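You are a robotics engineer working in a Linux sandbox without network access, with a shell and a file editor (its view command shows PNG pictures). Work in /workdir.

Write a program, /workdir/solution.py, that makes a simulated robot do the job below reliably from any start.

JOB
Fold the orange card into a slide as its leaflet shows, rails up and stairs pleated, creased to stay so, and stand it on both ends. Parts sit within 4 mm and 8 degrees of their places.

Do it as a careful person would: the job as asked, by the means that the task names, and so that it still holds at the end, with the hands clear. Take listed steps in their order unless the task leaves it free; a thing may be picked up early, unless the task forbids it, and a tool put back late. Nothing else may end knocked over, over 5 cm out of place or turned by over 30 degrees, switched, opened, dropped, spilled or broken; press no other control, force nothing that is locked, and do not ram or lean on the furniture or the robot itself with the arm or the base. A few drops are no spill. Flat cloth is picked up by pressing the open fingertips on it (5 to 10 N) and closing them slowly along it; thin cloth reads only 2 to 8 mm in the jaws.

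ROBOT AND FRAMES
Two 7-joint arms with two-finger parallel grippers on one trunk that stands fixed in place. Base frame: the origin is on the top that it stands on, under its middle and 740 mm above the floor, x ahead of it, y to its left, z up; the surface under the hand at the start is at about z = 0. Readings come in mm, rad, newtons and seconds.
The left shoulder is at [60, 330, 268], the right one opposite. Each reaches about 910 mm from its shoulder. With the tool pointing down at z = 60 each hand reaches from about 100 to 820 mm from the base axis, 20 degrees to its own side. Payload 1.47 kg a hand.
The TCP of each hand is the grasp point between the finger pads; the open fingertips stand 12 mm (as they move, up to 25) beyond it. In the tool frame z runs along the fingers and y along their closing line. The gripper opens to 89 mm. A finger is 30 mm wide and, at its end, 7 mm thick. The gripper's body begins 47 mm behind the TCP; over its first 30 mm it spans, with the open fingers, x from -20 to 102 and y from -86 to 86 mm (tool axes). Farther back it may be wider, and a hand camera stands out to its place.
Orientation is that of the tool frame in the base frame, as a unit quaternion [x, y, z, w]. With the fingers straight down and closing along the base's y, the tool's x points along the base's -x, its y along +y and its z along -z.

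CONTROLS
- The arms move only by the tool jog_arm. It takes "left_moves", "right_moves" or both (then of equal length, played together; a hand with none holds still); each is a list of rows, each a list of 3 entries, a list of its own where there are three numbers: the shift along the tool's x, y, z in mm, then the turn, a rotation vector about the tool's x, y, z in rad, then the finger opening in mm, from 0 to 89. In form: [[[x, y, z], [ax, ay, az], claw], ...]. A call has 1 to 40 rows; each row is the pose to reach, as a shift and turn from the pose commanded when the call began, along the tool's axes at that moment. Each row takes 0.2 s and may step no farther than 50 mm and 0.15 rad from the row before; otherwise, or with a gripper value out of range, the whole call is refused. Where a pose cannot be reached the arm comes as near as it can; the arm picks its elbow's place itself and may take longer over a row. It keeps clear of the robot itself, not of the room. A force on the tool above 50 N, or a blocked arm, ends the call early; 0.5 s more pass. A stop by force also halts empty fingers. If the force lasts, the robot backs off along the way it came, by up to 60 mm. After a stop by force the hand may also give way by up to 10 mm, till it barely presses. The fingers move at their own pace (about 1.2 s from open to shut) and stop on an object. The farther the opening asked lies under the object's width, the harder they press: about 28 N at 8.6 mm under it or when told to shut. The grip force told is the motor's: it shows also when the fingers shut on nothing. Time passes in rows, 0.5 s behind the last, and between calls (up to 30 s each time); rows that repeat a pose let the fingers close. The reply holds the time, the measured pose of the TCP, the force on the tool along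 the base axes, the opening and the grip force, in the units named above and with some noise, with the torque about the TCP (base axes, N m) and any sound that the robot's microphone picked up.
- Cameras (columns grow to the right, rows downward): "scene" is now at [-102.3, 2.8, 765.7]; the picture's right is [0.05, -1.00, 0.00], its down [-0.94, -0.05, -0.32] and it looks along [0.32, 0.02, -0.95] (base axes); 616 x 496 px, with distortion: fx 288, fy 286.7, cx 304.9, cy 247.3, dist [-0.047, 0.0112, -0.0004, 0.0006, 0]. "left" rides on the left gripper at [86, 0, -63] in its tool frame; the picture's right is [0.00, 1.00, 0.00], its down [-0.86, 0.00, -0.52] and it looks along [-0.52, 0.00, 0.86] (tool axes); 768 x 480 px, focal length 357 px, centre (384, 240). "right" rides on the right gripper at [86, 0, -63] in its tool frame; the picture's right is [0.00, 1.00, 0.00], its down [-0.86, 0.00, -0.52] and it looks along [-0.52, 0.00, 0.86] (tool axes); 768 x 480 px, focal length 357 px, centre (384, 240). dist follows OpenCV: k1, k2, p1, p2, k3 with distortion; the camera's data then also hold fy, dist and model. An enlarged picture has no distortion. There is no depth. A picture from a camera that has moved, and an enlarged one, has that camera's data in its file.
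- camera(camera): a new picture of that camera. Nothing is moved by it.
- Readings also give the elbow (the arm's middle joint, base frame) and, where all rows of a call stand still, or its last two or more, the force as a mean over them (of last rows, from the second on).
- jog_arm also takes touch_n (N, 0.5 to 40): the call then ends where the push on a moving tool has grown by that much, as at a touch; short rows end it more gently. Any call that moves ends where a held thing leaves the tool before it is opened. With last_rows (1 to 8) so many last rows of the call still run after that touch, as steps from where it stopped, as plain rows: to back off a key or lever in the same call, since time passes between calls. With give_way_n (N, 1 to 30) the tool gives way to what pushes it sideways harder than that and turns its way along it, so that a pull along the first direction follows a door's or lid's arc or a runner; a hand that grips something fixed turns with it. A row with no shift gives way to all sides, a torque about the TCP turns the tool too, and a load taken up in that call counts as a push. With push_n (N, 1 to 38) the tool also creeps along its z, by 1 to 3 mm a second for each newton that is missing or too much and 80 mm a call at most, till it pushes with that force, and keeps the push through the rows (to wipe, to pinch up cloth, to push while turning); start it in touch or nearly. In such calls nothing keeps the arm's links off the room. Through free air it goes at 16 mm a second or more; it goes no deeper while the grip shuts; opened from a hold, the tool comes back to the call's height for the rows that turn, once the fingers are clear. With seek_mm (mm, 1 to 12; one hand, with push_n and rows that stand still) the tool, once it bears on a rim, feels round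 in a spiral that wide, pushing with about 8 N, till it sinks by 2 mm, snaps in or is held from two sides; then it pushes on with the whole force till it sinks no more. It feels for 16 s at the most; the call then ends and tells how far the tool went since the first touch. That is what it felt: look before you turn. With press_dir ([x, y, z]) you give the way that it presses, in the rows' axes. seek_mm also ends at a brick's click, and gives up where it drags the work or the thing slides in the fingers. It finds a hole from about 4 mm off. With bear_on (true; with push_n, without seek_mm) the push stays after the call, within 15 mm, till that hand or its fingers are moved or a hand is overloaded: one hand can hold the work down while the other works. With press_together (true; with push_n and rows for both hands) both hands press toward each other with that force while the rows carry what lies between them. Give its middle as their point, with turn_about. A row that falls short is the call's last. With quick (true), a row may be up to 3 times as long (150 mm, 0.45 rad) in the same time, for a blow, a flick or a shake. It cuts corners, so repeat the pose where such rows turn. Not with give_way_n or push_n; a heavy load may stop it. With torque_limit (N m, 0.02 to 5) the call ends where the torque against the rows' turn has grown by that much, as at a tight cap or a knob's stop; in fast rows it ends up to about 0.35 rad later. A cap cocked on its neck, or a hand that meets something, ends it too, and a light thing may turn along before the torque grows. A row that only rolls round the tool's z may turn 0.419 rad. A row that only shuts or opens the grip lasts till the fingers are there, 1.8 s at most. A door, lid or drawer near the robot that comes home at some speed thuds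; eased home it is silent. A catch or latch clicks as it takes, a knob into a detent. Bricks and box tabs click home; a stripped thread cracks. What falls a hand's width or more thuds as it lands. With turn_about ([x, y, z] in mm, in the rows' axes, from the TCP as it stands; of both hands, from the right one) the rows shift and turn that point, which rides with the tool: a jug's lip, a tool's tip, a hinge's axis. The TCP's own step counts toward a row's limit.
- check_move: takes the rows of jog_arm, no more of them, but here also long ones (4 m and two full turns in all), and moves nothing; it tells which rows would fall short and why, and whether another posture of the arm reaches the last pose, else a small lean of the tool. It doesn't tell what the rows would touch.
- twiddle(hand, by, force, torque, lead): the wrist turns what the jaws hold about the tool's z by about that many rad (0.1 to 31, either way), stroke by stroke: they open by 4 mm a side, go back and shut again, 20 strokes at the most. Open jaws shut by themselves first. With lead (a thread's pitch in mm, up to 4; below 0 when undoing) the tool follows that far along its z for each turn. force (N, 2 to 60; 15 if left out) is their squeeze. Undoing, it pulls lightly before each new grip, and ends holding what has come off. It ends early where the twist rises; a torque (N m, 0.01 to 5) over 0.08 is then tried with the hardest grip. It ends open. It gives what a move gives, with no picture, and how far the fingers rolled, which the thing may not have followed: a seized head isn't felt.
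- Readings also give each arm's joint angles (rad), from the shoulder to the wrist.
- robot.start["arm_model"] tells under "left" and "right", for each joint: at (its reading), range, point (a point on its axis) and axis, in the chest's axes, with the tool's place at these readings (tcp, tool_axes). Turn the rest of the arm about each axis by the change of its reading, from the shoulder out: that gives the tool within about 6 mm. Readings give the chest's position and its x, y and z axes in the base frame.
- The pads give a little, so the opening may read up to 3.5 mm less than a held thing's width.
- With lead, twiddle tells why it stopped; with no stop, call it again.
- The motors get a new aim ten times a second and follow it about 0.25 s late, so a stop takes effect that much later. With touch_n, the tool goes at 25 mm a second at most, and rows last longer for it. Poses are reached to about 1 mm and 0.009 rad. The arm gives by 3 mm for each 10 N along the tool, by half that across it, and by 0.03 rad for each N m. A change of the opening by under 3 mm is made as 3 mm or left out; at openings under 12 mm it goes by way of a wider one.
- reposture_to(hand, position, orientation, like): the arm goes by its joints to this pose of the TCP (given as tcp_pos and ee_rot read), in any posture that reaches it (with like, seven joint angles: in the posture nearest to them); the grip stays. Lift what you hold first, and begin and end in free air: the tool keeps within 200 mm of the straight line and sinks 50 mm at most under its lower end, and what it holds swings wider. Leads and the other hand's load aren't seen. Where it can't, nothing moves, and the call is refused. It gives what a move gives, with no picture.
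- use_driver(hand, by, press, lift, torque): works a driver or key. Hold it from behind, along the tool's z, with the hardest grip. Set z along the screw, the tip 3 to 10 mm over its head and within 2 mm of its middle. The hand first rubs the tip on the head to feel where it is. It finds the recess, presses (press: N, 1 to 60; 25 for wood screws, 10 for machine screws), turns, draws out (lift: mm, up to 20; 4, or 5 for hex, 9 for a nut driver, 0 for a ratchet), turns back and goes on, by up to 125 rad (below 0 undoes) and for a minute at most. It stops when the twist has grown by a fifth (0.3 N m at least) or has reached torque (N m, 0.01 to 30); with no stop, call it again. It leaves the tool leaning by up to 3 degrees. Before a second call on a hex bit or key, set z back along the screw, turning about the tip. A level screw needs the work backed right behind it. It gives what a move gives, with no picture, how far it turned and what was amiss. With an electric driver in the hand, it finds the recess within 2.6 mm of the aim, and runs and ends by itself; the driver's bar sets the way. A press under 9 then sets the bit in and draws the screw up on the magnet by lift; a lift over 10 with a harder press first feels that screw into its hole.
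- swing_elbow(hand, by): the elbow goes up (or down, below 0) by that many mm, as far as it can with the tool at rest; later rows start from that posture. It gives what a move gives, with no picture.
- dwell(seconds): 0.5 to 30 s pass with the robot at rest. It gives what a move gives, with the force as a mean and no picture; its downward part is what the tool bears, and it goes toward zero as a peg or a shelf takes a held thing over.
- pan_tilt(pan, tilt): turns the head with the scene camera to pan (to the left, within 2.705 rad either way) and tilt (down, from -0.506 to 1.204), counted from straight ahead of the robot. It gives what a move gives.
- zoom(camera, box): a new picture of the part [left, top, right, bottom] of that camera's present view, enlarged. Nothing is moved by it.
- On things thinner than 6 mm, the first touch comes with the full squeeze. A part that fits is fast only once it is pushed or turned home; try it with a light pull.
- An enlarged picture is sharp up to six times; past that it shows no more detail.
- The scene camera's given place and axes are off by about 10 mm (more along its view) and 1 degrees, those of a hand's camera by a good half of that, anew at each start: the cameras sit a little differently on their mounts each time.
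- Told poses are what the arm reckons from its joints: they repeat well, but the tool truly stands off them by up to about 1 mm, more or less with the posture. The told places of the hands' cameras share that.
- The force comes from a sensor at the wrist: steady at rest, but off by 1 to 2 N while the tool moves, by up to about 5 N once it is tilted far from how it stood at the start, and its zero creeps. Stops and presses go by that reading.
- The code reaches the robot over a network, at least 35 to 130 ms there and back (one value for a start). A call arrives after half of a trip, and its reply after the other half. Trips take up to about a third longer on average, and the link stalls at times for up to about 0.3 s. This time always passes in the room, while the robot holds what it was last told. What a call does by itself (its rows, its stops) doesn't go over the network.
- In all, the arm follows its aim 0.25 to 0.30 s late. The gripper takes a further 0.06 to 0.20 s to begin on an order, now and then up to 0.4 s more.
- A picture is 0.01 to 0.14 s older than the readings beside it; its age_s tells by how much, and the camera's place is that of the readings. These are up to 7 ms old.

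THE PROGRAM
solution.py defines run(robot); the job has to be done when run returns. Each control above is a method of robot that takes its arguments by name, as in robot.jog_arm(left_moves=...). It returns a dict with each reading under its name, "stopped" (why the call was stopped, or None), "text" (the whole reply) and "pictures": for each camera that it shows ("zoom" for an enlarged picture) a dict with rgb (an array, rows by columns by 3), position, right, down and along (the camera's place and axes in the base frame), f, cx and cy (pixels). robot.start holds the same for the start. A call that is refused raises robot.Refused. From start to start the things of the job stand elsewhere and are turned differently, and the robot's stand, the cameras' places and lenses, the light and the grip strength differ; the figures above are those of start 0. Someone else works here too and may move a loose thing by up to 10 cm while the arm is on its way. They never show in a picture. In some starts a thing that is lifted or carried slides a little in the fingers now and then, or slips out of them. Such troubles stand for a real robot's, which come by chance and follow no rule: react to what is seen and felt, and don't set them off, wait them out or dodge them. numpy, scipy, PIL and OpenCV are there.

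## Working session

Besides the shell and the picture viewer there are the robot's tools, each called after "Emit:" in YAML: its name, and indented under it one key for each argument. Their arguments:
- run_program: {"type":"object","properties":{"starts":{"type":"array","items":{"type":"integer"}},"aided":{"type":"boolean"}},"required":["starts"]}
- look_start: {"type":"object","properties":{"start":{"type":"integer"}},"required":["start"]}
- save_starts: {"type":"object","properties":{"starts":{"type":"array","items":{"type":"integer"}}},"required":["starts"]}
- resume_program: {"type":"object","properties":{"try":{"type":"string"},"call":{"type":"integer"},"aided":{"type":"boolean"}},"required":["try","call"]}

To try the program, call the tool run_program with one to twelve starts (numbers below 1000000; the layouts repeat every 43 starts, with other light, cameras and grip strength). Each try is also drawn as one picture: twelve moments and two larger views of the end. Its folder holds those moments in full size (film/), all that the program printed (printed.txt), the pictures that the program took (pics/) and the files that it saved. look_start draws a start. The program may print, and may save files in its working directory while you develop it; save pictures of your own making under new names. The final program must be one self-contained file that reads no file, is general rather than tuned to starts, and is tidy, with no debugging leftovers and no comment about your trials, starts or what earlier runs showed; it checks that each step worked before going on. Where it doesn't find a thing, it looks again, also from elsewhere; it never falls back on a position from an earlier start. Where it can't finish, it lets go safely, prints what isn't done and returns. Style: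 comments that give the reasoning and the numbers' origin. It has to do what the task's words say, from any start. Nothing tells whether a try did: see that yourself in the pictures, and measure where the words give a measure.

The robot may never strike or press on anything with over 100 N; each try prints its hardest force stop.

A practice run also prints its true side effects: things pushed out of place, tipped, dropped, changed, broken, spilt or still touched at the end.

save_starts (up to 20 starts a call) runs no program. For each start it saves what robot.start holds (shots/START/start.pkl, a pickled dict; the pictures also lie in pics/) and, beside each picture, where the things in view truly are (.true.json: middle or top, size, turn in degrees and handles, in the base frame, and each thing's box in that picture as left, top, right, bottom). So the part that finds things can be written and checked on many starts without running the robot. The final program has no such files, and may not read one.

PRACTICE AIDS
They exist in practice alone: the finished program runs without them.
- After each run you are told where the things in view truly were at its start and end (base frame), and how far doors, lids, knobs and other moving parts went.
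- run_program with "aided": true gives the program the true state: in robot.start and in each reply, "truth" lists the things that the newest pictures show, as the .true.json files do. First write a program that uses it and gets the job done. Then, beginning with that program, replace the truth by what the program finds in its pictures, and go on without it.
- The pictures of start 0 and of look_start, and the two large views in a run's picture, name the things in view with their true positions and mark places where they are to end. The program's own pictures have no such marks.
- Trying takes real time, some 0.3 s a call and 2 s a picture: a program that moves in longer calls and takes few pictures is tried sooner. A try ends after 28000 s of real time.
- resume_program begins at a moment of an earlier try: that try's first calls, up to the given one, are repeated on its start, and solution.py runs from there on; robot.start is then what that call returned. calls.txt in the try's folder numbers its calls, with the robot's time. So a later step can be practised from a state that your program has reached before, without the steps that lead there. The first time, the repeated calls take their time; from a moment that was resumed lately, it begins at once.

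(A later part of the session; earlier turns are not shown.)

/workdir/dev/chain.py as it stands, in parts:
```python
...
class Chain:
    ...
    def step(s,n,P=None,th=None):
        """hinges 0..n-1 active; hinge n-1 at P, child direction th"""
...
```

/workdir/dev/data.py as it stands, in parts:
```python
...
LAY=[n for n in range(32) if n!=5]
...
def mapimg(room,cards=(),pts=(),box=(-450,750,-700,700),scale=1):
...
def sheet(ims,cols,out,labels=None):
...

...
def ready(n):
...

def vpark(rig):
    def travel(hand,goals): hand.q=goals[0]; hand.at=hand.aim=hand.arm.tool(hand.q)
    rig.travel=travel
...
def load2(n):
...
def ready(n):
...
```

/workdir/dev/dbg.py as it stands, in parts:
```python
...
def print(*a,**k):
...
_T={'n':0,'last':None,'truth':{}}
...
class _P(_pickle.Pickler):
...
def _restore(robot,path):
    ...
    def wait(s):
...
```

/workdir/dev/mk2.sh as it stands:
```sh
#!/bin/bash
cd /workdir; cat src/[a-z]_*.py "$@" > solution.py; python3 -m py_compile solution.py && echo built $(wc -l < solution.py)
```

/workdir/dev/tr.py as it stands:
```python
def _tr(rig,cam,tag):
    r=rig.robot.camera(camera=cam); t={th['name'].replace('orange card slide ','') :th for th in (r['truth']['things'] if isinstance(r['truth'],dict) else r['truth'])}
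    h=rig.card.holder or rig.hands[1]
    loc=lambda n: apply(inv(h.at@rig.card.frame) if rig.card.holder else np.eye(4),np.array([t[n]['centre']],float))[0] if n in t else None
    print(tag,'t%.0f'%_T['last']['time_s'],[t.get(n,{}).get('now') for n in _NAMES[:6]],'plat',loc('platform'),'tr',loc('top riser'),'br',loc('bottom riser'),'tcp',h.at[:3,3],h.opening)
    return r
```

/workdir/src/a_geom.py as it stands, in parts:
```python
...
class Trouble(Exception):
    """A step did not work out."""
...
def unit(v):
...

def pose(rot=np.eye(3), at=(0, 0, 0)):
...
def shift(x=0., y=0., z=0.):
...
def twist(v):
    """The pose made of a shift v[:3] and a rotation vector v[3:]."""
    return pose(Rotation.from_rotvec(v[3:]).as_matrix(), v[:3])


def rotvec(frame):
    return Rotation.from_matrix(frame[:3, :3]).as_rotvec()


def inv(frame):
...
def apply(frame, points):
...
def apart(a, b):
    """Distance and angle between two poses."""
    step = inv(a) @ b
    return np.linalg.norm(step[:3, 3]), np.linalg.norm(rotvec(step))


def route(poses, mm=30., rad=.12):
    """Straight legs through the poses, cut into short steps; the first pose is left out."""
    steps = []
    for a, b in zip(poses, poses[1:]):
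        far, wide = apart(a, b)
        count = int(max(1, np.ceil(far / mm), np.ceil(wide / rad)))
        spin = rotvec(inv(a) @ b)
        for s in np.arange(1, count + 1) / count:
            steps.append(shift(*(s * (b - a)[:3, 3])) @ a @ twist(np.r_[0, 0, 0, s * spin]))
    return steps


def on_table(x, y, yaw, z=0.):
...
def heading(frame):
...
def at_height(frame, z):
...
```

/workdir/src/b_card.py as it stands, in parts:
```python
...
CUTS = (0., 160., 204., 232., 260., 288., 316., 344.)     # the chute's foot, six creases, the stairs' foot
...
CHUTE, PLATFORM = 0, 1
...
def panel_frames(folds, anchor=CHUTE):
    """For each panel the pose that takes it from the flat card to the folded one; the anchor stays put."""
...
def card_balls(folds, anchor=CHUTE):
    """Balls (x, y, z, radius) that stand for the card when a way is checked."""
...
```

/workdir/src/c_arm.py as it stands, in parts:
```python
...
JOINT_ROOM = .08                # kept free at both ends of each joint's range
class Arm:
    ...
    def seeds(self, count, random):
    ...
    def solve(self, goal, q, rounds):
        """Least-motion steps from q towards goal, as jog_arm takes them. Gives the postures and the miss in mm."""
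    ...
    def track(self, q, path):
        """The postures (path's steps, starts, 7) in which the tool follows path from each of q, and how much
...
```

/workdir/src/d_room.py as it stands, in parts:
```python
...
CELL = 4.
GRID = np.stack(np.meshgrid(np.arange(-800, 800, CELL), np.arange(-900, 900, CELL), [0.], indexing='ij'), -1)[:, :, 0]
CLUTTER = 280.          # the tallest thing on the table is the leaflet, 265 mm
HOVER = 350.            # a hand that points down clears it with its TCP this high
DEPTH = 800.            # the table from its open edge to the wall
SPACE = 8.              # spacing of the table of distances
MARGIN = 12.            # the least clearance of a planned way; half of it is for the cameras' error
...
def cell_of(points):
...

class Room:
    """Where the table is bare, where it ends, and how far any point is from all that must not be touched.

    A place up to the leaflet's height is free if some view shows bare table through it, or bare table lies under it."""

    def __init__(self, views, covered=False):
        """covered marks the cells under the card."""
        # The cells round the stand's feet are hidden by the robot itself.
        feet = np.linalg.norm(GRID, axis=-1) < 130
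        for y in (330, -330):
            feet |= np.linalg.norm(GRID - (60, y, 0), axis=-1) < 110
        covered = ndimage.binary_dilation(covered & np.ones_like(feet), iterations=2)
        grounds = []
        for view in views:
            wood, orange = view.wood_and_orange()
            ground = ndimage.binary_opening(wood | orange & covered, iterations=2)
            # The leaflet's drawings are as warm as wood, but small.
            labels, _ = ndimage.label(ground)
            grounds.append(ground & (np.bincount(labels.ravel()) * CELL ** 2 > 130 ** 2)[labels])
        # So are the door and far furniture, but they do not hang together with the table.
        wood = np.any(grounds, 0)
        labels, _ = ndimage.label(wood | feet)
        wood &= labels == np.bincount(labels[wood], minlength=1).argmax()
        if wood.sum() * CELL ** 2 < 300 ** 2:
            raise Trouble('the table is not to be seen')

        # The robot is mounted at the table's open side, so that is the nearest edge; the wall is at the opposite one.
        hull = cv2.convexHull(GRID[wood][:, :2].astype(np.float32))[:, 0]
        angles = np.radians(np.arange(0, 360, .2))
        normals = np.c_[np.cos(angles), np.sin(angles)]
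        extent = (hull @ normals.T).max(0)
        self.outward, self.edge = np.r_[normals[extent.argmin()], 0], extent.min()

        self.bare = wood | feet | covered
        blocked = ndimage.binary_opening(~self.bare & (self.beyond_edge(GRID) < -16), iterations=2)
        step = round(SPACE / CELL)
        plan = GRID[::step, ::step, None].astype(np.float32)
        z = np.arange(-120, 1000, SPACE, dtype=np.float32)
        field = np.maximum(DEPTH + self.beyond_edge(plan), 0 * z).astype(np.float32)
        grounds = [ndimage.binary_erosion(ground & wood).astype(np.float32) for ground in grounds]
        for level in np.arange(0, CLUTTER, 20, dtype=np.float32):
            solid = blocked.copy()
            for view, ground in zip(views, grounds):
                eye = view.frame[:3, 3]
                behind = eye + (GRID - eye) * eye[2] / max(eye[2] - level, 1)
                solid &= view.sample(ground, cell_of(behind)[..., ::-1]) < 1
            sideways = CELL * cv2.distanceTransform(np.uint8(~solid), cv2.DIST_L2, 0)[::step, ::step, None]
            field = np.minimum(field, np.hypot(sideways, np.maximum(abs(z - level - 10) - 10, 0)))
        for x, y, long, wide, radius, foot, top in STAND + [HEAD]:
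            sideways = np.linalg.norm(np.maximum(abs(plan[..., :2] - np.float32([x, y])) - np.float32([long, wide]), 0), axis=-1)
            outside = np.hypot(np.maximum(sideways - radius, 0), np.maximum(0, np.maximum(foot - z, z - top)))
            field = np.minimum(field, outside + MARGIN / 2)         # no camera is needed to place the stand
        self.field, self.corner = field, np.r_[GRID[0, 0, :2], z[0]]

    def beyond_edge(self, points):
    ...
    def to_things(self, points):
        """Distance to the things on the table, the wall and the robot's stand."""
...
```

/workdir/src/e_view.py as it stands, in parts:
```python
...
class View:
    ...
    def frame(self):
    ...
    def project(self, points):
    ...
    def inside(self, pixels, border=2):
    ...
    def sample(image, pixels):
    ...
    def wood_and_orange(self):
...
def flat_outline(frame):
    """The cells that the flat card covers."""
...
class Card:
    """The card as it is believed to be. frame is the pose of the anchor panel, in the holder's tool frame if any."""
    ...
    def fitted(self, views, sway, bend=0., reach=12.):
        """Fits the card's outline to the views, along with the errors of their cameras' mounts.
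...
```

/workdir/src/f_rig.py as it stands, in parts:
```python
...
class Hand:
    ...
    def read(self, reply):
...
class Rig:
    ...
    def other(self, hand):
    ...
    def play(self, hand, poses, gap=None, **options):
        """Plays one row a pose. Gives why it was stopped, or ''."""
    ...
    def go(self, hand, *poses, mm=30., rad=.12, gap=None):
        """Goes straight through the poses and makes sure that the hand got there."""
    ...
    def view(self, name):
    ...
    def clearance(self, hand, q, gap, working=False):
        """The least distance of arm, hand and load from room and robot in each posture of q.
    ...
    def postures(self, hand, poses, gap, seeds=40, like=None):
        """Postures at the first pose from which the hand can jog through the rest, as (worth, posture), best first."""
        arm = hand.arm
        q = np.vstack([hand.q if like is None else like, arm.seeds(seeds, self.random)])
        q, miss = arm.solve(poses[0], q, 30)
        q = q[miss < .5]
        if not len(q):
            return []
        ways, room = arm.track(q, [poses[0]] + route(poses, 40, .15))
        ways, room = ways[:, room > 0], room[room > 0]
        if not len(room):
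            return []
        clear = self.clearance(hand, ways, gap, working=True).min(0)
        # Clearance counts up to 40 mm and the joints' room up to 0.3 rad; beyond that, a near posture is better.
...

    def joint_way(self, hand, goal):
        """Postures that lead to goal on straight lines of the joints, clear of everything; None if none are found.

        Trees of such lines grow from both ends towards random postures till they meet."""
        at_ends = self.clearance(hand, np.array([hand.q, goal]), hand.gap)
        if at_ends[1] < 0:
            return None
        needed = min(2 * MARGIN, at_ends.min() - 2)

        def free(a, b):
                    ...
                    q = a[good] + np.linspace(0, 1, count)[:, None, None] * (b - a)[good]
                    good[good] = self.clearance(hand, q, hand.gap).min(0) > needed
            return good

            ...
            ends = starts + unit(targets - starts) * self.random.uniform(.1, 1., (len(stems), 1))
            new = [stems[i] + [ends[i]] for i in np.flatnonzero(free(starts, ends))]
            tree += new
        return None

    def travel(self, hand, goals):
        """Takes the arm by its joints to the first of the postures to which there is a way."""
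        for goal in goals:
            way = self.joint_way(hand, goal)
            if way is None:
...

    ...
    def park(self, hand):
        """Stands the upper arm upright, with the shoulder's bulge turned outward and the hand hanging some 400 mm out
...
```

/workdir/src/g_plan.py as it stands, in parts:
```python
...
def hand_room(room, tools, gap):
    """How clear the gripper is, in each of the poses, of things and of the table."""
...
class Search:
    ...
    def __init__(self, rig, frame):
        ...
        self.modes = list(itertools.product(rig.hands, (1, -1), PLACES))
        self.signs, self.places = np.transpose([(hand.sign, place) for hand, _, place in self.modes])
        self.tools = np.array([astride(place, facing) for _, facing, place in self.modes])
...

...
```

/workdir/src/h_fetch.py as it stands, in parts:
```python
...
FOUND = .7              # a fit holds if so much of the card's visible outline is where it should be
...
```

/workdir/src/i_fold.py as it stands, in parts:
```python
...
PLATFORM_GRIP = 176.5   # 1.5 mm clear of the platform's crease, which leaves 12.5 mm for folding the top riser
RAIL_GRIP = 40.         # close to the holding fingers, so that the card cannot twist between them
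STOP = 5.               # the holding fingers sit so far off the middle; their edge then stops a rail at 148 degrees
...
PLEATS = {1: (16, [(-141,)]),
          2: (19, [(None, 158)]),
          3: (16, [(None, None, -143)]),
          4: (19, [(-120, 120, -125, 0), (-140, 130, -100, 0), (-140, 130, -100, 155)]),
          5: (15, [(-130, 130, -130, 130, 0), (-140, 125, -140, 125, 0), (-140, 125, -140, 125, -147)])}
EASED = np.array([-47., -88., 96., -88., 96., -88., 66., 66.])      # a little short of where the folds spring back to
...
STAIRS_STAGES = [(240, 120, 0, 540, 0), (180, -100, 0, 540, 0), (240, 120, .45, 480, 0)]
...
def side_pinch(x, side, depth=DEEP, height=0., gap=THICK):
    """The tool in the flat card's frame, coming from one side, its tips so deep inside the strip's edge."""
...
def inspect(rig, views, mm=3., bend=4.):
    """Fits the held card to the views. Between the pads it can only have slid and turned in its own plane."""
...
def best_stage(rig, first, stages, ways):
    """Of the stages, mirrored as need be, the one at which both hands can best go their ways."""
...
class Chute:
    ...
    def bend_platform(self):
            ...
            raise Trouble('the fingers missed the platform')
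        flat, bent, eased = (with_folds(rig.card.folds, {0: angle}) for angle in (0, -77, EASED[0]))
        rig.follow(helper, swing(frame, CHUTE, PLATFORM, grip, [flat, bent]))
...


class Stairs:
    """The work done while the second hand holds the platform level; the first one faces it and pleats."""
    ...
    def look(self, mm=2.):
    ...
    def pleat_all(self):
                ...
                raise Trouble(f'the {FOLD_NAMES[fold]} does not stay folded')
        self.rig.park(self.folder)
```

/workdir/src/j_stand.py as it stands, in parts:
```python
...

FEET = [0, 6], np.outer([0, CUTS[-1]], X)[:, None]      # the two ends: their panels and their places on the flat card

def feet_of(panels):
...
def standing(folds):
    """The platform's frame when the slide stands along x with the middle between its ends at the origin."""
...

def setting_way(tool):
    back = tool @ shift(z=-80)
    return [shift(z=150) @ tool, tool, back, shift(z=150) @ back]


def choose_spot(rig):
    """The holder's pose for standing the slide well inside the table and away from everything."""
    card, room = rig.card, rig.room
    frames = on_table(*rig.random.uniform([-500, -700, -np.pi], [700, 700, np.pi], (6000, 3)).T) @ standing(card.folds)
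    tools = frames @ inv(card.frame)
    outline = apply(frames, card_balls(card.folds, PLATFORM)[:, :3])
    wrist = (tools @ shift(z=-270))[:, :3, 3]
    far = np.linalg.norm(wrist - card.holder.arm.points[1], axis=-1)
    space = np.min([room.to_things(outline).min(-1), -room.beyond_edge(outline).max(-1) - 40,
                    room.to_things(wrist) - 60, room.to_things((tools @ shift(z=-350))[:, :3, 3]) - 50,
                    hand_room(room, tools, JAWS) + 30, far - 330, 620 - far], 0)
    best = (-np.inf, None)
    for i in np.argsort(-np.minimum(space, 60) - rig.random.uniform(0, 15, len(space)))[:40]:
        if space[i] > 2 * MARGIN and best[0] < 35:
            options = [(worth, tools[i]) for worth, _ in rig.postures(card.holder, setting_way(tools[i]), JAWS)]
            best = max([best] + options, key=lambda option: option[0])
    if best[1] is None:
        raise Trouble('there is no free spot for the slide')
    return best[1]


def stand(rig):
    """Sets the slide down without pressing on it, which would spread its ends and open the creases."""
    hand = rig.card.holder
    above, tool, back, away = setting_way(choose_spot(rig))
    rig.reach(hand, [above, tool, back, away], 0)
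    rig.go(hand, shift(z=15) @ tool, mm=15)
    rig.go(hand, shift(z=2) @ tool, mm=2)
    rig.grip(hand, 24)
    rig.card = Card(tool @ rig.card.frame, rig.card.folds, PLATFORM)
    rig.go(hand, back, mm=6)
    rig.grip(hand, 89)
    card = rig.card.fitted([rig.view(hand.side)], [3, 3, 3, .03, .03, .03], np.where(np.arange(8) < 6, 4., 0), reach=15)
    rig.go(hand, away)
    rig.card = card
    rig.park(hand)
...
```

```bash
cd /workdir
cat > dev/statics.py <<'E'
exec(open('/workdir/dev/data.py').read())
from scipy.optimize import fsolve
W=np.array([160/28+2*17*143/(28*48),44/28,1,1,1,1,1]); MID=np.array([[ (a+b)/2,0,0] for a,b in zip(CUTS,CUTS[1:])])
def state(f,mu):
    P=standing(f)@panel_frames(f,PLATFORM); c=apply(P[:7],MID[:,None])[:,0]; ft=feet_of(P)
    Vs=(W*(c[:,0]-ft[0,0])).sum()/(ft[1,0]-ft[0,0]); Vc=W.sum()-Vs; H=mu*min(Vs,Vc)
    M=[]
    for i in range(6):
        h=apply(P[i],np.array([[CUTS[i+1],0,0]]))[0]
        # moment of everything past the hinge, + lifts the far end (towards the printed face)
        M.append(Vs*(ft[1,0]-h[0])-H*h[2]-(W[i+1:]*(c[i+1:,0]-h[0])).sum())
    return np.array(M)/52,np.degrees(np.arcsin(P[1][2,0])),apply(P[1],MID[1:2])[0,2],Vs,Vc
for mu in (.3,.43,.6):
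  for p,v in ((-42,91),(-46,91),(-42,87),(-46,87),(-49,87)):
    f=np.array([p,-83,v,-83,v,-83.5,90,90.]); print(mu,p,v,*state(f,mu))
E
python3 dev/statics.py
```

```text
0.3 -42 91 [ 4.72  3.28  4.62  2.29  3.25 -0.31] -9.030052350395755 83.61889574876996 7.876990293603959 8.02628351591985
0.3 -46 91 [ 4.25  2.87  4.29  1.99  3.07 -0.48] -11.255274304181112 86.89340655033598 7.911566687116828 7.9917071224069804
0.3 -42 87 [ 4.17  2.62  3.92  1.61  2.7  -0.78] -7.422128108111722 87.96219936248286 7.946409317828114 7.956864491695694
0.3 -46 87 [ 3.72  2.23  3.59  1.31  2.52 -0.93] -9.65848144029835 91.12447310710911 7.987330071380664 7.915943738143144
0.3 -49 87 [ 3.39  1.93  3.34  1.09  2.38 -1.05] -11.344848619421981 93.41750220396094 8.020885021541154 7.882388787982654
0.43 -42 91 [ 3.    1.71  3.59  1.27  2.78 -0.85] -9.030052350395755 83.61889574876996 7.876990293603959 8.02628351591985
0.43 -46 91 [ 2.44  1.24  3.2   0.94  2.57 -1.02] -11.255274304181112 86.89340655033598 7.911566687116828 7.9917071224069804
0.43 -42 87 [ 2.37  0.93  2.78  0.5   2.16 -1.33] -7.422128108111722 87.96219936248286 7.946409317828114 7.956864491695694
0.43 -46 87 [ 1.85  0.5   2.41  0.19  1.95 -1.49] -9.65848144029835 91.12447310710911 7.987330071380664 7.915943738143144
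0.43 -49 87 [ 1.46  0.17  2.14 -0.04  1.8  -1.6 ] -11.344848619421981 93.41750220396094 8.020885021541154 7.882388787982654
0.6 -42 91 [ 0.76 -0.36  2.25 -0.06  2.17 -1.55] -9.030052350395755 83.61889574876996 7.876990293603959 8.02628351591985
0.6 -46 91 [ 0.08 -0.9   1.79 -0.44  1.92 -1.73] -11.255274304181112 86.89340655033598 7.911566687116828 7.9917071224069804
0.6 -42 87 [ 0.01 -1.28  1.3  -0.94  1.44 -2.05] -7.422128108111722 87.96219936248286 7.946409317828114 7.956864491695694
0.6 -46 87 [-0.61 -1.77  0.87 -1.28  1.21 -2.21] -9.65848144029835 91.12447310710911 7.987330071380664 7.915943738143144
0.6 -49 87 [-1.05 -2.12  0.56 -1.53  1.04 -2.32] -11.344848619421981 93.41750220396094 8.020885021541154 7.882388787982654
```

```bash
cd /workdir && python3 - <<'E'
s=open('src/a_geom.py').read()
s=s.replace('''    return pose(Rotation.from_rotvec(v[3:]).as_matrix(), v[:3])''','''    return pose(Rotation.from_rotvec(v[..., 3:]).as_matrix(), v[..., :3])''')
s=s.replace("Rotation.from_matrix(frame[:3, :3]).as_rotvec()","Rotation.from_matrix(frame[..., :3, :3]).as_rotvec()")
s=s.replace("return np.linalg.norm(step[:3, 3]), np.linalg.norm(rotvec(step))","return np.linalg.norm(step[..., :3, 3], axis=-1), np.linalg.norm(rotvec(step), axis=-1)")
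s=s.replace('''        count = int(max(1, np.ceil(far / mm), np.ceil(wide / rad)))
        spin = rotvec(inv(a) @ b)
        for s in np.arange(1, count + 1) / count:
            steps.append(shift(*(s * (b - a)[:3, 3])) @ a @ twist(np.r_[0, 0, 0, s * spin]))
''','''        count = int(max(1, np.ceil(far.max() / mm), np.ceil(wide.max() / rad)))
        spin = rotvec(inv(a) @ b)
        for s in np.arange(1, count + 1) / count:
            steps.append(pose(at=s * (b - a)[..., :3, 3]) @ a @ pose(Rotation.from_rotvec(s * spin).as_matrix()))
''')
open('src/a_geom.py','w').write(s)

s=open('src/f_rig.py').read()
old=s[s.index("        ways, room = arm.track(q, [poses[0]]"):s.index("    def joint_way")]
new='''        worth = self.worth(hand, q, [poses[0]] + route(poses, 40, .15), gap) - 1.5 * abs(q - hand.q).sum(-1)
        return [(worth[i], q[i]) for i in np.argsort(-worth) if worth[i] > -np.inf]

    def worth(self, hand, q, path, gap):
        """How well the hand can jog along path from each of the postures; minus infinity where it cannot."""
        ways, room = hand.arm.track(q, path)
        clear = np.zeros(len(q))
        clear[room > 0] = self.clearance(hand, ways[:, room > 0], gap, working=True).min(0)
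        # Clearance counts up to 40 mm and the joints' room up to 0.3 rad.
        return np.where(clear > MARGIN / 2, np.minimum(clear, 40) + 60 * np.minimum(room, .3), -np.inf)

'''
s=s.replace(old,new)
s=s.replace('''        q = q[miss < .5]
        if not len(q):
            return []
''','''        q = q[miss < .5]
''')
open('src/f_rig.py','w').write(s)

s=open('src/i_fold.py').read()
s=s.replace('''        self.rig.park(self.folder)


''','''
    def hand_over(self, x):
        """The folder pinches the platform at x and becomes the holder."""
        rig, folder, holder = self.rig, self.folder, self.holder
        grip = side_pinch(x, self.side)
        pinch = rig.card.panels()[PLATFORM] @ grip
        rig.go(folder, pinch @ shift(z=-45), gap=14)
        rig.go(folder, pinch, mm=12)
        if not rig.pinch(folder):
            rig.go(folder, pinch @ shift(z=-45), gap=14)
            raise Trouble('the fingers missed the platform')
        rig.card = Card(inv(grip), rig.card.folds, PLATFORM, folder)
        self.holder, self.folder, self.side = folder, holder, -self.side
        rig.grip(holder, 14)
        rig.go(holder, holder.aim @ shift(z=-45), mm=10)
        self.look(1.)


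''')
s=s.replace("2: (19, [(None, 158)])","2: (19, [(None, 154)])").replace("(-140, 130, -100, 155)","(-140, 130, -100, 150)").replace("(0, -77, EASED[0])","(0, -79, EASED[0])")
open('src/i_fold.py','w').write(s)

s=open('src/j_stand.py').read()
s=s[:s.index("def setting_way")]+'''def under_weight(folds):
    """The folds once the slide bears its own weight: by its statics that opens the platform by 2.5 degrees, and the
    risers lose what hanging had added to them."""
    return np.maximum(folds + 2.5 * (np.arange(8) == 0), -83)


def setting_way(tool, height):
    back = tool @ shift(z=-70)
    return [at_height(tool, height), tool, back, shift(z=120) @ back]


def choose_spot(rig):
    """The holder's way to stand the slide well inside the table and away from everything, if there is one.

    The slide is carried level, by jogging: tilted, its own weight would open the creases."""
    card, room, hand = rig.card, rig.room, rig.card.holder
    spots = rig.random.uniform([-500, -700, -np.pi], [700, 700, np.pi], (20000, 3))
    frames = on_table(*spots.T) @ standing(under_weight(card.folds))
    tools, outline = frames @ inv(card.frame), apply(frames, card_balls(card.folds, PLATFORM)[:, :3])
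    wrist = (tools @ shift(z=-270))[:, :3, 3]
    far = np.linalg.norm(wrist - hand.arm.points[1], axis=-1)
    space = np.min([room.to_things(outline).min(-1), -room.beyond_edge(outline).max(-1) - 40, room.to_things(wrist) - 40,
                    hand_room(room, tools, CLEAR) + 30, far - 250, 680 - far], 0)
    good = np.flatnonzero(space > 2 * MARGIN)[:600]
    if not len(good):
        return None
    ways = np.array(setting_way(tools[good], rig.random.uniform(200, 500, len(good))))
    worth = rig.worth(hand, np.tile(hand.q, (len(good), 1)), route([hand.aim, *ways], 45, .15), CLEAR)
    best = np.argmax(worth + np.minimum(space[good], 80) / 2 - apart(hand.aim, tools[good])[0] / 50)
    return ways[:, best] if worth[best] > -np.inf else None


def stand(rig, way):
    """Sets the slide down. A crease that opens does not close again, so the slide must neither be pressed nor drop:
    the fingers loosen when its ends touch, and the lower one then lets it sink on to them."""
    hand, (above, tool, back, away) = rig.card.holder, way
    rig.go(hand, above, shift(z=25) @ tool, mm=15, rad=.06)
    rig.go(hand, shift(z=4) @ tool, mm=2)
    rig.grip(hand, 6)
    rig.play(hand, route([hand.aim, tool], mm=.5))
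    rig.grip(hand, CLEAR)
    rig.card = Card(tool @ rig.card.frame, under_weight(rig.card.folds), PLATFORM)
    rig.go(hand, back, mm=6)
    card = rig.card.fitted([rig.view(hand.side)], [3, 3, 3, .03, .03, .03], np.where(np.arange(8) < 6, 4., 0), reach=15)
    rig.go(hand, away)
    rig.card = card
    rig.park(hand)
    panels = card.panels()
    if card.match < FOUND or abs(feet_of(panels)[:, 2]).max() > 6 or abs(panels[PLATFORM][2, 1]) > .1:
        raise Trouble('the slide does not stand on both ends')


'''
s=s.replace("FEET = [0, 6]","CLEAR = 32.                                             # the opening with which the fingers draw off the platform\nFEET = [0, 6]")
open('src/j_stand.py','w').write(s)
E
cat > dev/t_spot.py <<'E'
exec(open('/workdir/dev/data.py').read())
ims=[]; L=[int(a) for a in sys.argv[2:]] or LAY
for n in L:
    rig,c=ready(n); txt=''; cards=[]; pts=[]
    for first in rig.hands:
        second=rig.other(first); F=np.array([-47,-85,88,-84,88,-83.5,89,89.])
        vpark(rig)
        st=Stairs.__new__(Stairs); st.rig,st.holder,st.folder,st.side=rig,second,first,-second.sign
        rig.card=Card(inv(side_pinch(176.5,-first.sign)),np.r_[-47,0,0,0,0,0,89,89],PLATFORM,second)
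        stage=best_stage(rig,first,STAIRS_STAGES,st.ways); Q={}
        try:
            for h,w in st.ways(stage): Q[h]=rig.postures(h,w,14,120)[0][1]
        except IndexError: txt+=' %s: no stage;'%first.side; continue
        for h,side in ((first,first.sign),(second,-first.sign)):
            rig.card=None; vpark(rig); g=side_pinch(182,side); h.at=h.aim=stage@g; h.q=h.arm.solve(h.at,Q[h],20)[0]
            rig.card=Card(inv(g),F,PLATFORM,h); t=time.time(); w=choose_spot(rig)
            if w is None: txt+=' %s/%s none;'%(first.side[0],h.side[0]); continue
            ws=rig.worth(h,h.q[None],route([h.aim,*w],45,.15),CLEAR)[0]; P=w[1]@rig.card.frame; o=apply(P,card_balls(F,PLATFORM)[:,:3])
            txt+=' %s/%s w%.0f s%.0f (%.0f,%.0f) %.0fs;'%(first.side[0],h.side[0],ws,rig.room.to_things(o).min(),*P[:2,3],time.time()-t)
            if first.sign>0:
                col=(255,0,0) if h.sign>0 else (0,0,255); pts+=[(p,col) for p in o]+[((w[1]@shift(z=-z))[:3,3],(255,255,255)) for z in range(0,300,30)]
    print(n,txt,flush=True); ims.append(mapimg(rig.room,[],pts,box=(-400,750,-800,700)))
sheet(ims,4,sys.argv[1],L)
E
export OMP_NUM_THREADS=1; time python3 dev/t_spot.py /tmp/m.png 2 11 12 16 24 31 26 4
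```

```text
2  l/l none; l/r w33 s47 (506,-85) 1s; r/r w32 s56 (533,-162) 1s; r/l none;
11  l/l w37 s129 (360,414) 1s; l/r w18 s40 (108,426) 0s; r/r none; r/l w-inf s52 (289,152) 1s;
12  l/l w34 s35 (458,122) 0s; l/r none; r/r w23 s31 (-28,-537) 0s; r/l w33 s52 (568,180) 1s;
16  l/l none; l/r w33 s61 (235,-436) 1s; r/r w21 s37 (611,-259) 1s; r/l none;
24  l/l none; l/r w-inf s44 (626,-308) 1s; r/r w22 s38 (619,-305) 1s; r/l none;
31  l/l none; l/r w23 s84 (240,-535) 1s; r/r w26 s40 (461,-160) 1s; r/l none;
26  l/l w37 s76 (203,288) 1s; l/r w-inf s87 (165,-52) 1s; r/r w37 s69 (185,-292) 0s; r/l w37 s68 (126,143) 1s;
4  l/l none; l/r none; right: no stage;
real	1m18.046s
user	1m16.904s
sys	0m2.433s
```

```bash
cd /workdir && python3 - <<'E'
s=open('src/f_rig.py').read()
s=s.replace('''    def joint_way(self, hand, goal):
        """Postures that lead to goal on straight lines of the joints, clear of everything; None if none are found.

        Trees of such lines grow from both ends towards random postures till they meet."""
''','''    def leaning(self, hand, q):
        """The turn that would set the held card level, in each posture."""
        normal = (hand.arm.tool(q) @ self.card.frame)[..., :3, 2]
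        return unit(np.cross(normal, Z) + 1e-9) * np.arccos(np.clip(normal[..., 2:], -1, 1))

    def joint_way(self, hand, goal, level):
        """Postures that lead to goal on straight lines of the joints, clear of everything; None if none are found.

        Trees of such lines grow from both ends towards random postures till they meet. With level, the held card
        keeps within 25 degrees of it."""
''')
s=s.replace('''                    good[good] = self.clearance(hand, q, hand.gap).min(0) > needed
''','''                    steady = np.linalg.norm(self.leaning(hand, q), axis=-1).max(0) < np.radians(25) if level else True
                    good[good] = steady & (self.clearance(hand, q, hand.gap).min(0) > needed)
''')
s=s.replace('''            new = [stems[i] + [ends[i]] for i in np.flatnonzero(free(starts, ends))]
''','''            if level:
                tools = hand.arm.tool(ends)
                tools[:, :3, :3] = Rotation.from_rotvec(self.leaning(hand, ends)).as_matrix() @ tools[:, :3, :3]
                ends = np.clip(hand.arm.solve(tools, ends, 2)[0], hand.arm.low + JOINT_ROOM, hand.arm.high - JOINT_ROOM)
            new = [stems[i] + [ends[i]] for i in np.flatnonzero(free(starts, ends))]
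''')
s=s.replace("def travel(self, hand, goals):","def travel(self, hand, goals, level=False):").replace("way = self.joint_way(hand, goal)","way = self.joint_way(hand, goal, level)")
open('src/f_rig.py','w').write(s)

s=open('src/j_stand.py').read()
s=s[:s.index("def setting_way")]+'''def setting_way(tool):
    back = tool @ shift(z=-70)
    return [shift(z=120) @ tool, tool, back, shift(z=120) @ back]


def setting_postures(rig):
    """Postures, best first, from which the holder can stand the slide well inside the table, away from everything."""
    card, room, hand = rig.card, rig.room, rig.card.holder
    spots = rig.random.uniform([-500, -700, -np.pi], [700, 700, np.pi], (20000, 3))
    frames = on_table(*spots.T) @ standing(under_weight(card.folds))
    tools, outline = frames @ inv(card.frame), apply(frames, card_balls(card.folds, PLATFORM)[:, :3])
    wrist = (tools @ shift(z=-270))[:, :3, 3]
    far = np.linalg.norm(wrist - hand.arm.points[1], axis=-1)
    space = np.min([room.to_things(outline).min(-1), -room.beyond_edge(outline).max(-1) - 40, room.to_things(wrist) - 40,
                    hand_room(room, tools, CLEAR) + 30, far - 250, 680 - far], 0)
    good = np.resize(np.flatnonzero(space > 2 * MARGIN), 2400)
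    ways = np.array(setting_way(tools[good]))
    q, miss = hand.arm.solve(ways[0], hand.arm.seeds(len(good), rig.random), 30)
    q, good, ways = q[miss < .5], good[miss < .5], ways[:, miss < .5]
    worth = rig.worth(hand, q, route(ways, 40), CLEAR) + np.minimum(space[good], 80) / 2 - 2 * abs(q - hand.q).sum(-1)
    return [q[i] for i in np.argsort(-worth)[:12] if worth[i] > -np.inf]


def stand(rig):
    """Sets the slide down. A crease that opens does not close again, so the slide is carried level and must neither be
    pressed nor drop: the fingers loosen when its ends touch, and the lower one then lets it sink on to them."""
    hand = rig.card.holder
    rig.travel(hand, setting_postures(rig), level=True)
    spot = hand.aim @ rig.card.frame
    card = inspect(rig, [rig.view(hand.side)], 2., 2. * (np.arange(8) < 6))
    frame = standing(under_weight(card.folds))
    above, tool, back, away = setting_way(on_table(*(spot @ inv(frame))[:2, 3], heading(spot)) @ frame @ inv(card.frame))
    rig.go(hand, above, shift(z=25) @ tool, mm=15)
    rig.go(hand, shift(z=4) @ tool, mm=2)
    rig.grip(hand, 6)
    rig.play(hand, route([hand.aim, tool], mm=.5))
    rig.grip(hand, CLEAR)
    rig.card = Card(tool @ card.frame, under_weight(card.folds), PLATFORM)
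    rig.go(hand, back, mm=6)
    card = rig.card.fitted([rig.view(hand.side)], [3, 3, 3, .03, .03, .03], np.where(np.arange(8) < 6, 4., 0), reach=15)
    rig.go(hand, away)
    rig.card = card
    rig.park(hand)
    panels = card.panels()
    if card.match < FOUND or abs(feet_of(panels)[:, 2]).max() > 6 or abs(panels[PLATFORM][2, 1]) > .1:
        raise Trouble('the slide does not stand on both ends')


'''
open('src/j_stand.py','w').write(s)
s=open('dev/t_spot.py').read()
a=s.index("t=time.time(); w=choose_spot(rig)"); b=s.index("            if first.sign>0:")
s=s[:a]+'''t=time.time(); G=setting_postures(rig); t1=time.time(); w=None
            for k,q in enumerate(G):
                w=rig.joint_way(h,q,True)
                if w: break
            if w is None: txt+=' %s/%s none of %d;'%(first.side[0],h.side[0],len(G)); continue
            T=shift(z=-120)@h.arm.tool(q); P=T@rig.card.frame; o=apply(P,card_balls(F,PLATFORM)[:,:3]); ln=abs(np.diff([h.q]+w,axis=0)).max(1).sum()
            txt+=' %s/%s k%d len%.1f s%.0f (%.0f,%.0f) %.0f+%.0fs;'%(first.side[0],h.side[0],k,ln,rig.room.to_things(o).min(),*P[:2,3],t1-t,time.time()-t1); w=[0,T]
'''+s[b:]
open('dev/t_spot.py','w').write(s)
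s=open('dev/data.py').read()
s=s.replace("def travel(hand,goals):","def travel(hand,goals,level=False):")
open('dev/data.py','w').write(s)
E
export OMP_NUM_THREADS=1; (timeout 550 python3 dev/t_spot.py /tmp/m.png 2 11 12 16 > /tmp/a.txt 2>&1 &  timeout 550 python3 dev/t_spot.py /tmp/m2.png 24 31 26 4 > /tmp/b.txt 2>&1; wait); cat /tmp/a.txt /tmp/b.txt
```

```text
2  l/l k0 len4.5 s76 (444,377) 1+0s; l/r k0 len4.5 s67 (154,-552) 1+0s; r/r k0 len4.0 s78 (110,-436) 1+1s; r/l k0 len4.4 s84 (472,355) 1+1s;
11  l/l k0 len2.2 s84 (238,421) 1+0s; l/r k0 len3.5 s65 (172,-572) 1+1s; r/r k0 len3.2 s51 (38,-560) 1+0s; r/l k0 len3.0 s88 (233,369) 1+0s;
12  l/l k2 len1.8 s69 (209,496) 1+0s; l/r k0 len3.9 s61 (154,-552) 1+1s; r/r k0 len4.3 s67 (38,-560) 1+1s; r/l k0 len1.8 s61 (464,143) 1+0s;
16  l/l k0 len9.4 s55 (230,-499) 1+3s; l/r k0 len2.2 s77 (270,-218) 1+0s; r/r k0 len2.7 s82 (254,-228) 1+0s; r/l k0 len10.8 s111 (328,-499) 1+3s;
24  l/l k0 len2.7 s37 (286,511) 1+1s; l/r k0 len3.7 s92 (93,-549) 1+0s; r/r k0 len3.5 s49 (38,-560) 1+1s; r/l k0 len3.5 s63 (187,460) 1+0s;
31  l/l k0 len10.8 s79 (245,-520) 1+3s; l/r k0 len3.3 s56 (99,-552) 1+1s; r/r k0 len4.0 s53 (13,-427) 1+1s; r/l k0 len9.3 s82 (240,-520) 1+2s;
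26  l/l k0 len1.2 s78 (147,148) 1+0s; l/r k0 len1.1 s49 (24,113) 1+0s; r/r k0 len1.1 s57 (119,-150) 1+0s; r/l k0 len1.0 s60 (-4,-140) 1+0s;
4  l/l k0 len2.6 s45 (-200,-7) 1+0s; l/r k0 len5.4 s45 (-202,-234) 1+1s; right: no stage;
```

```bash
cd /workdir && python3 - <<'E'
s=open('src/j_stand.py').read()
s=s.replace('''def setting_postures(rig):
    """Postures, best first, from which the holder can stand the slide well inside the table, away from everything."""
    card, room, hand = rig.card, rig.room, rig.card.holder
''','''def setting_postures(rig, hand):
    """Postures from which the hand can stand the slide well inside the table and away from everything, as
    (worth, posture), best first."""
    card, room = rig.card, rig.room
''')
s=s.replace("    tools, outline = frames @ inv(card.frame), apply(frames, card_balls(card.folds, PLATFORM)[:, :3])\n",
"    tools = frames @ side_pinch(PLATFORM_MIDDLE, hand.sign * card.lay)\n    outline = apply(frames, card_balls(card.folds, PLATFORM)[:, :3])\n".replace("hand.sign * card.lay","hand.sign"))
s=s.replace("    return [q[i] for i in np.argsort(-worth)[:12] if worth[i] > -np.inf]\n","    return [(worth[i], q[i]) for i in np.argsort(-worth)[:12] if worth[i] > -np.inf]\n")
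s=s.replace('''def stand(rig):
    """Sets''','''def stand(rig):
    """Sets''')
s=s.replace("rig.travel(hand, setting_postures(rig), level=True)","rig.travel(hand, [q for _, q in setting_postures(rig, hand)], level=True)")
s=s.replace('''def stand(rig):''','''def pass_to_setter(rig, stairs):
    """Leaves the slide with the hand that can better stand it, pinched in the middle of the platform: a carried card
    creeps in the fingers by about 1 mm a metre, and they must not get on to a crease."""
    stairs.hand_over(PLATFORM_MIDDLE)
    holder, folder = (max([worth for worth, _ in setting_postures(rig, hand)], default=-np.inf)
                      for hand in (stairs.holder, stairs.folder))
    if folder > holder + 10:
        stairs.hand_over(PLATFORM_MIDDLE)
    rig.park(stairs.folder)


def stand(rig):''')
open('src/j_stand.py','w').write(s)
s=open('src/i_fold.py').read()
s=s.replace("RAIL_GRIP = 40. ","PLATFORM_MIDDLE = 182.\nRAIL_GRIP = 40. ")
open('src/i_fold.py','w').write(s)
E
cat > dev/r4.py <<'E'
@_guard
def run(robot):
    rig,=_restore(robot,'050_start2/ck294.pkl'); st=Stairs(rig); pass_to_setter(rig,st); hand=rig.card.holder; print(hand.side,_T['calls'])
    _tr(rig,hand.side,'start')
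    rig.travel(hand, [q for _, q in setting_postures(rig, hand)], level=True); _tr(rig,hand.side,'above')
    _P(open('ck%d.pkl'%_T['calls'],'wb')).dump((rig,)); print('call',_T['calls'])
    spot = hand.aim @ rig.card.frame
    card = inspect(rig, [rig.view(hand.side)], 2., 2. * (np.arange(8) < 6))
    frame = standing(under_weight(card.folds))
    above, tool, back, away = setting_way(on_table(*(spot @ inv(frame))[:2, 3], heading(spot)) @ frame @ inv(card.frame))
    rig.go(hand, above, shift(z=25) @ tool, mm=15)
    for z in (8,6,4):
        rig.go(hand, shift(z=z) @ tool, mm=2); _tr(rig,hand.side,z)
    rig.grip(hand, 6); _tr(rig,hand.side,'gap6')
    for z in (3,2,1,0):
        rig.play(hand, route([hand.aim, shift(z=z)@tool], mm=.5)); _tr(rig,hand.side,z)
    rig.grip(hand, CLEAR); _tr(rig,hand.side,'clear')
    rig.card = Card(tool @ card.frame, under_weight(card.folds), PLATFORM)
    rig.go(hand, back, mm=6); _tr(rig,hand.side,'back')
    card = rig.card.fitted([rig.view(hand.side)], [3, 3, 3, .03, .03, .03], np.where(np.arange(8) < 6, 4., 0), reach=15)
    print(feet_of(card.panels()),card.panels()[PLATFORM][2])
    for k in range(2):
        rig.wait(20); _tr(rig,hand.side,'wait')
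    rig.go(hand, away)
E
dev/mk2.sh dev/dbg.py dev/tr.py dev/r4.py
```

```text
built 1660
```

Emit:
resume_program:
  try: "050_start2"
  call: 294
  aided: true

```text
start 2: the program ran to its end; ended at 660 s after 30 calls; force stops 0; side effects: card slide platform is still touched; deck chute is still touched; deck chute does not stay where it was left; picture: runs/054_start2/film.png
truly, at the start (base frame, mm): orange card slide middle [139.0, -27.0, 1.0], turned -73.0 degrees; slide leaflet middle [375.0, 1.0, 133.0], turned -107.0 degrees; orange card slide bottom riser middle [212.0, -266.0, 1.0], turned to -0.0 degrees (shut -94.0, open 0.0); orange card slide lower tread middle [204.0, -240.0, 1.0], turned to -0.0 degrees (shut 94.0, open 0.0); orange card slide middle riser middle [196.0, -213.0, 1.0], turned to -0.0 degrees (shut -94.0, open 0.0); orange card slide far rail middle [170.0, -19.0, 1.0], turned to 0.0 degrees (shut 92.0, open 0.0); orange card slide upper tread middle [188.0, -186.0, 1.0], turned to -0.0 degrees (shut 94.0, open 0.0); orange card slide top riser middle [179.0, -159.0, 1.0], turned to -0.0 degrees (shut -94.0, open 0.0); orange card slide platform middle [169.0, -125.0, 1.0], turned to -0.0 degrees (shut -42.0, open 0.0); orange card slide near rail middle [108.0, -38.0, 1.0], turned to 0.0 degrees (shut 92.0, open 0.0)
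truly, at the end (base frame, mm): orange card slide middle [341.0, -379.0, 74.0], turned 13.0 degrees; orange card slide platform middle [424.0, -360.0, 120.0], turned to -46.1 degrees (shut -42.0, open 0.0); orange card slide top riser middle [444.0, -356.0, 103.0], turned to -85.3 degrees (shut -94.0, open 0.0); orange card slide upper tread middle [457.0, -353.0, 89.0], turned to 90.0 degrees (shut 94.0, open 0.0); orange card slide middle riser middle [472.0, -350.0, 74.0], turned to -84.2 degrees (shut -94.0, open 0.0); orange card slide lower tread middle [486.0, -347.0, 61.0], turned to 92.0 degrees (shut 94.0, open 0.0); orange card slide near rail middle [342.0, -404.0, 81.0], turned to 90.2 degrees (shut 92.0, open 0.0); orange card slide far rail middle [332.0, -357.0, 81.0], turned to 88.8 degrees (shut 92.0, open 0.0); orange card slide bottom riser middle [502.0, -344.0, 48.0], turned to -83.4 degrees (shut -94.0, open 0.0); tower staircase middle [275.0, -600.0, 35.0], turned -90.0 degrees; water chute middle [438.0, -668.0, 55.0], turned -90.0 degrees; wooden parts holder middle [414.0, -675.0, 48.0], turned -90.0 degrees; beaded lane line middle [377.0, -675.0, 30.0], turned -90.0 degrees; slide tower middle [275.0, -680.0, 41.0], turned -90.0 degrees; slide leaflet middle [375.0, 1.0, 133.0], turned -107.0 degrees; striped lifebuoy middle [225.0, -745.0, 7.0], turned -90.0 degrees
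truly, parts that move: orange card slide bottom riser turns from -94 (shut) to 0 (open) degrees: -0 at the start, -83.5 to -0 on the way, -83.4 at the end; orange card slide lower tread turns from 94 (shut) to 0 (open) degrees: -0 at the start, -0 to 92.2 on the way, 92 at the end; orange card slide middle riser turns from -94 (shut) to 0 (open) degrees: -0 at the start, -84.5 to -0 on the way, -84.2 at the end; orange card slide far rail turns from 92 (shut) to 0 (open) degrees: 0 at the start, 0 to 88.8 on the way, 88.8 at the end; orange card slide upper tread turns from 94 (shut) to 0 (open) degrees: -0 at the start, -0 to 90.4 on the way, 90 at the end; orange card slide top riser turns from -94 (shut) to 0 (open) degrees: -0 at the start, -86.3 to -0 on the way, -85.3 at the end; orange card slide platform turns from -42 (shut) to 0 (open) degrees: -0 at the start, -46.3 to -0 on the way, -46.1 at the end; orange card slide near rail turns from 92 (shut) to 0 (open) degrees: 0 at the start, 0 to 90.3 on the way, 90.2 at the end
FAILED Trouble('the right hand did not get through: 11 mm, 0.04 rad short')
```

```bash
cd /workdir && cat $(ls -d runs/* | tail -1)/log.txt | cut -c1-200
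```

```text
> __init__ [<<run_path>.Rig object at 0x7ff830155550>] t619 call 294
 fit1 t631 n1 match 1.00 moved [ 0.1 -0.   0.1] [-0.1  0.1  0. ] chute err [-0.3  0.5 -0.9] end err [ 0.9  1.  -2.5]
     folds [-47.  -85.1  89.4 -83.3  90.9 -82.8  88.2  89.6] true [-46.3, -86.2, 90.4, -84.5, 92.1, -83.5, 88.8, 90.3]
 fit2 t639 n1 match 0.97 moved [-0.   0.3  0.1] [ 0.1  0.1 -0.2] chute err [ 0.1  1.7 -0.5] end err [ 0.2  0.4 -0.7]
     folds [-46.3 -86.1  89.6 -83.2  91.  -82.2  88.2  89.6] true [-46.3, -86.2, 90.3, -84.5, 92.1, -83.5, 88.8, 90.3]
 fit3 t647 n1 match 0.99 moved [ 0.1 -0.7  0.4] [-0.3  0.2  0.1] chute err [ 0.1  0.8 -0.5] end err [ 0.3  1.2 -2.1]
     folds [-46.6 -85.4  89.5 -83.6  90.9 -82.7  88.2  89.6] true [-46.3, -86.2, 90.3, -84.5, 92.1, -83.5, 88.8, 90.2]
right 317
start t653 [-46.3, -86.2, 90.3, -84.5, 92.1, -83.5] plat [181.7  -1.8   0.8] tr [204.8  -0.8 -13.1] br [270.9  -1.1 -58.9] tcp [ 362.2 -133.5  539.3] 2.1
above t658 [-46.1, -85.3, 90.1, -84.2, 92.0, -83.4] plat [182.6  -1.8   0.6] tr [205.8  -2.  -13.7] br [271.9  -1.8 -58.9] tcp [ 424.  -391.9  205.9] 2.1
call 322
 fit4 t658 n1 match 0.99 moved [ 0.4 -0.5  0.3] [-0.1  0.1  0.1] chute err [-0.8  1.  -1.1] end err [-0.2  1.7 -1.5]
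     folds [-46.4 -85.   89.7 -83.   90.6 -82.9  88.2  89.6] true [-46.1, -85.3, 90.1, -84.2, 92.0, -83.4, 88.8, 90.2]
Traceback (most recent call last):
  File "solution.py", line 1647, in run
    rig.go(hand, above, shift(z=25) @ tool, mm=15)
<run_path>.Trouble: the right hand did not get through: 11 mm, 0.04 rad short
```

```bash
cd /workdir; cat > dev/t_toys.py <<'E'
exec(open('/workdir/dev/data.py').read())
n=int(sys.argv[1]); rig,views,d=load2(n); room=Room(views,flat_outline(d['card'])); ims=[]
box=(-200,750,-880,-100); a=np.int32(cell_of(np.array([box[0],box[2]])));b=np.int32(cell_of(np.array([box[1],box[3]])))
crop=lambda im: np.ascontiguousarray(im[a[0]:b[0],a[1]:b[1]][::-1,::-1])
for v in [views[i] for i in (1,4,5,9,10,11)]:
    px=v.project(GRID); im=v.sample(v.rgb,px)*v.inside(px,4)[...,None]; ims.append(crop(im.astype(np.uint8)))
for v in [views[i] for i in (1,4,5,9,10,11)]:
    w,o=v.wood_and_orange(); im=np.zeros(w.shape+(3,),np.uint8); im[w]=(200,170,120); im[o]=(255,80,0); ims.append(crop(im))
ims.append(mapimg(room,box=box))
sheet(ims,6,'/tmp/m.png')
E
python3 dev/t_toys.py 2
```

```text
(no output)
```

View /tmp/m.png

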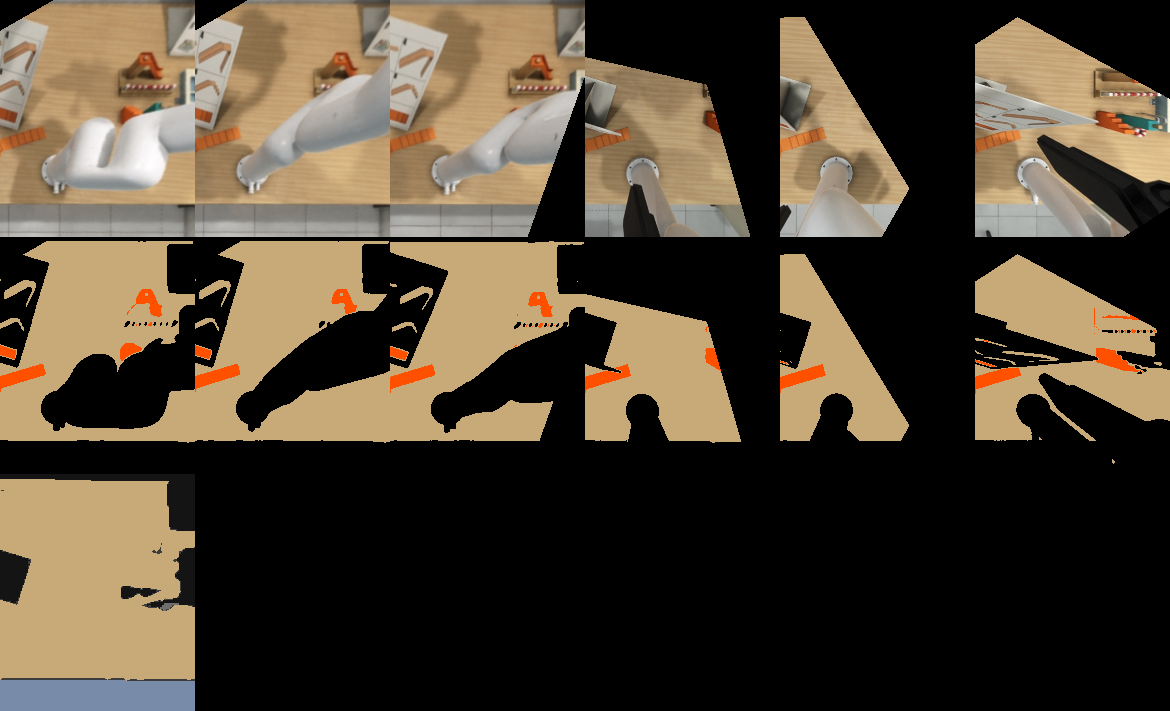

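```bash
cd /workdir && python3 - <<'E'
s=open('src/d_room.py').read()
s=s.replace('''            labels, _ = ndimage.label(ground)
            grounds.append(ground & (np.bincount(labels.ravel()) * CELL ** 2 > 130 ** 2)[labels])
''','''            grounds.append(ground & (patch_sizes(ground) > 130))
''')
s=s.replace('''class Room:''','''def patch_sizes(mask):
    """For each cell the side of a square as large as the patch of the mask that it belongs to."""
    labels, _ = ndimage.label(mask)
    return mask * CELL * np.sqrt(np.bincount(labels.ravel()))[labels]


class Room:''')
s=s.replace('''        step = round(SPACE / CELL)
''','''        # Toys lie on holders of the table's own wood, so all round any small thing the table counts as taken.
        islands = [patch_sizes(ndimage.binary_fill_holes(ground) & ~ground) for ground in grounds]
        toys = np.any([(sizes > 10) & (sizes < 130) for sizes in islands], 0) & ~(feet | covered)
        self.toys = toys
        toys = CELL * ndimage.distance_transform_edt(~toys) < TOYS if toys.any() else toys
        step = round(SPACE / CELL)
''')
s=s.replace('''            sideways = CELL * cv2''','''            solid |= toys & (level < TOYS)
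            sideways = CELL * cv2''')
s=s.replace("HOVER = 350. ","TOYS = 110.             # the holders with their toys are so high, and reach so far beyond them\nHOVER = 350. ")
open('src/d_room.py','w').write(s)
E
cat > dev/t_maps2.py <<'E'
exec(open('/workdir/dev/data.py').read())
L=[int(a) for a in sys.argv[2:]] or LAY; ims=[]
for n in L:
    rig,c=ready(n); box=(-500,780,-880,800); im=mapimg(rig.room,[(c.frame,(255,120,0))],box=box)
    a=np.int32(cell_of(np.array([box[0],box[2]])));b=np.int32(cell_of(np.array([box[1],box[3]])))
    im[rig.room.toys[a[0]:b[0],a[1]:b[1]][::-1,::-1]]=(255,0,255); ims.append(cv2.resize(im,None,fx=.5,fy=.5,interpolation=cv2.INTER_AREA))
sheet(ims,6,sys.argv[1],L)
E
export OMP_NUM_THREADS=1; time python3 dev/t_maps2.py /tmp/m.png
```

```text
real	1m55.054s
user	1m55.142s
sys	0m3.008s
```

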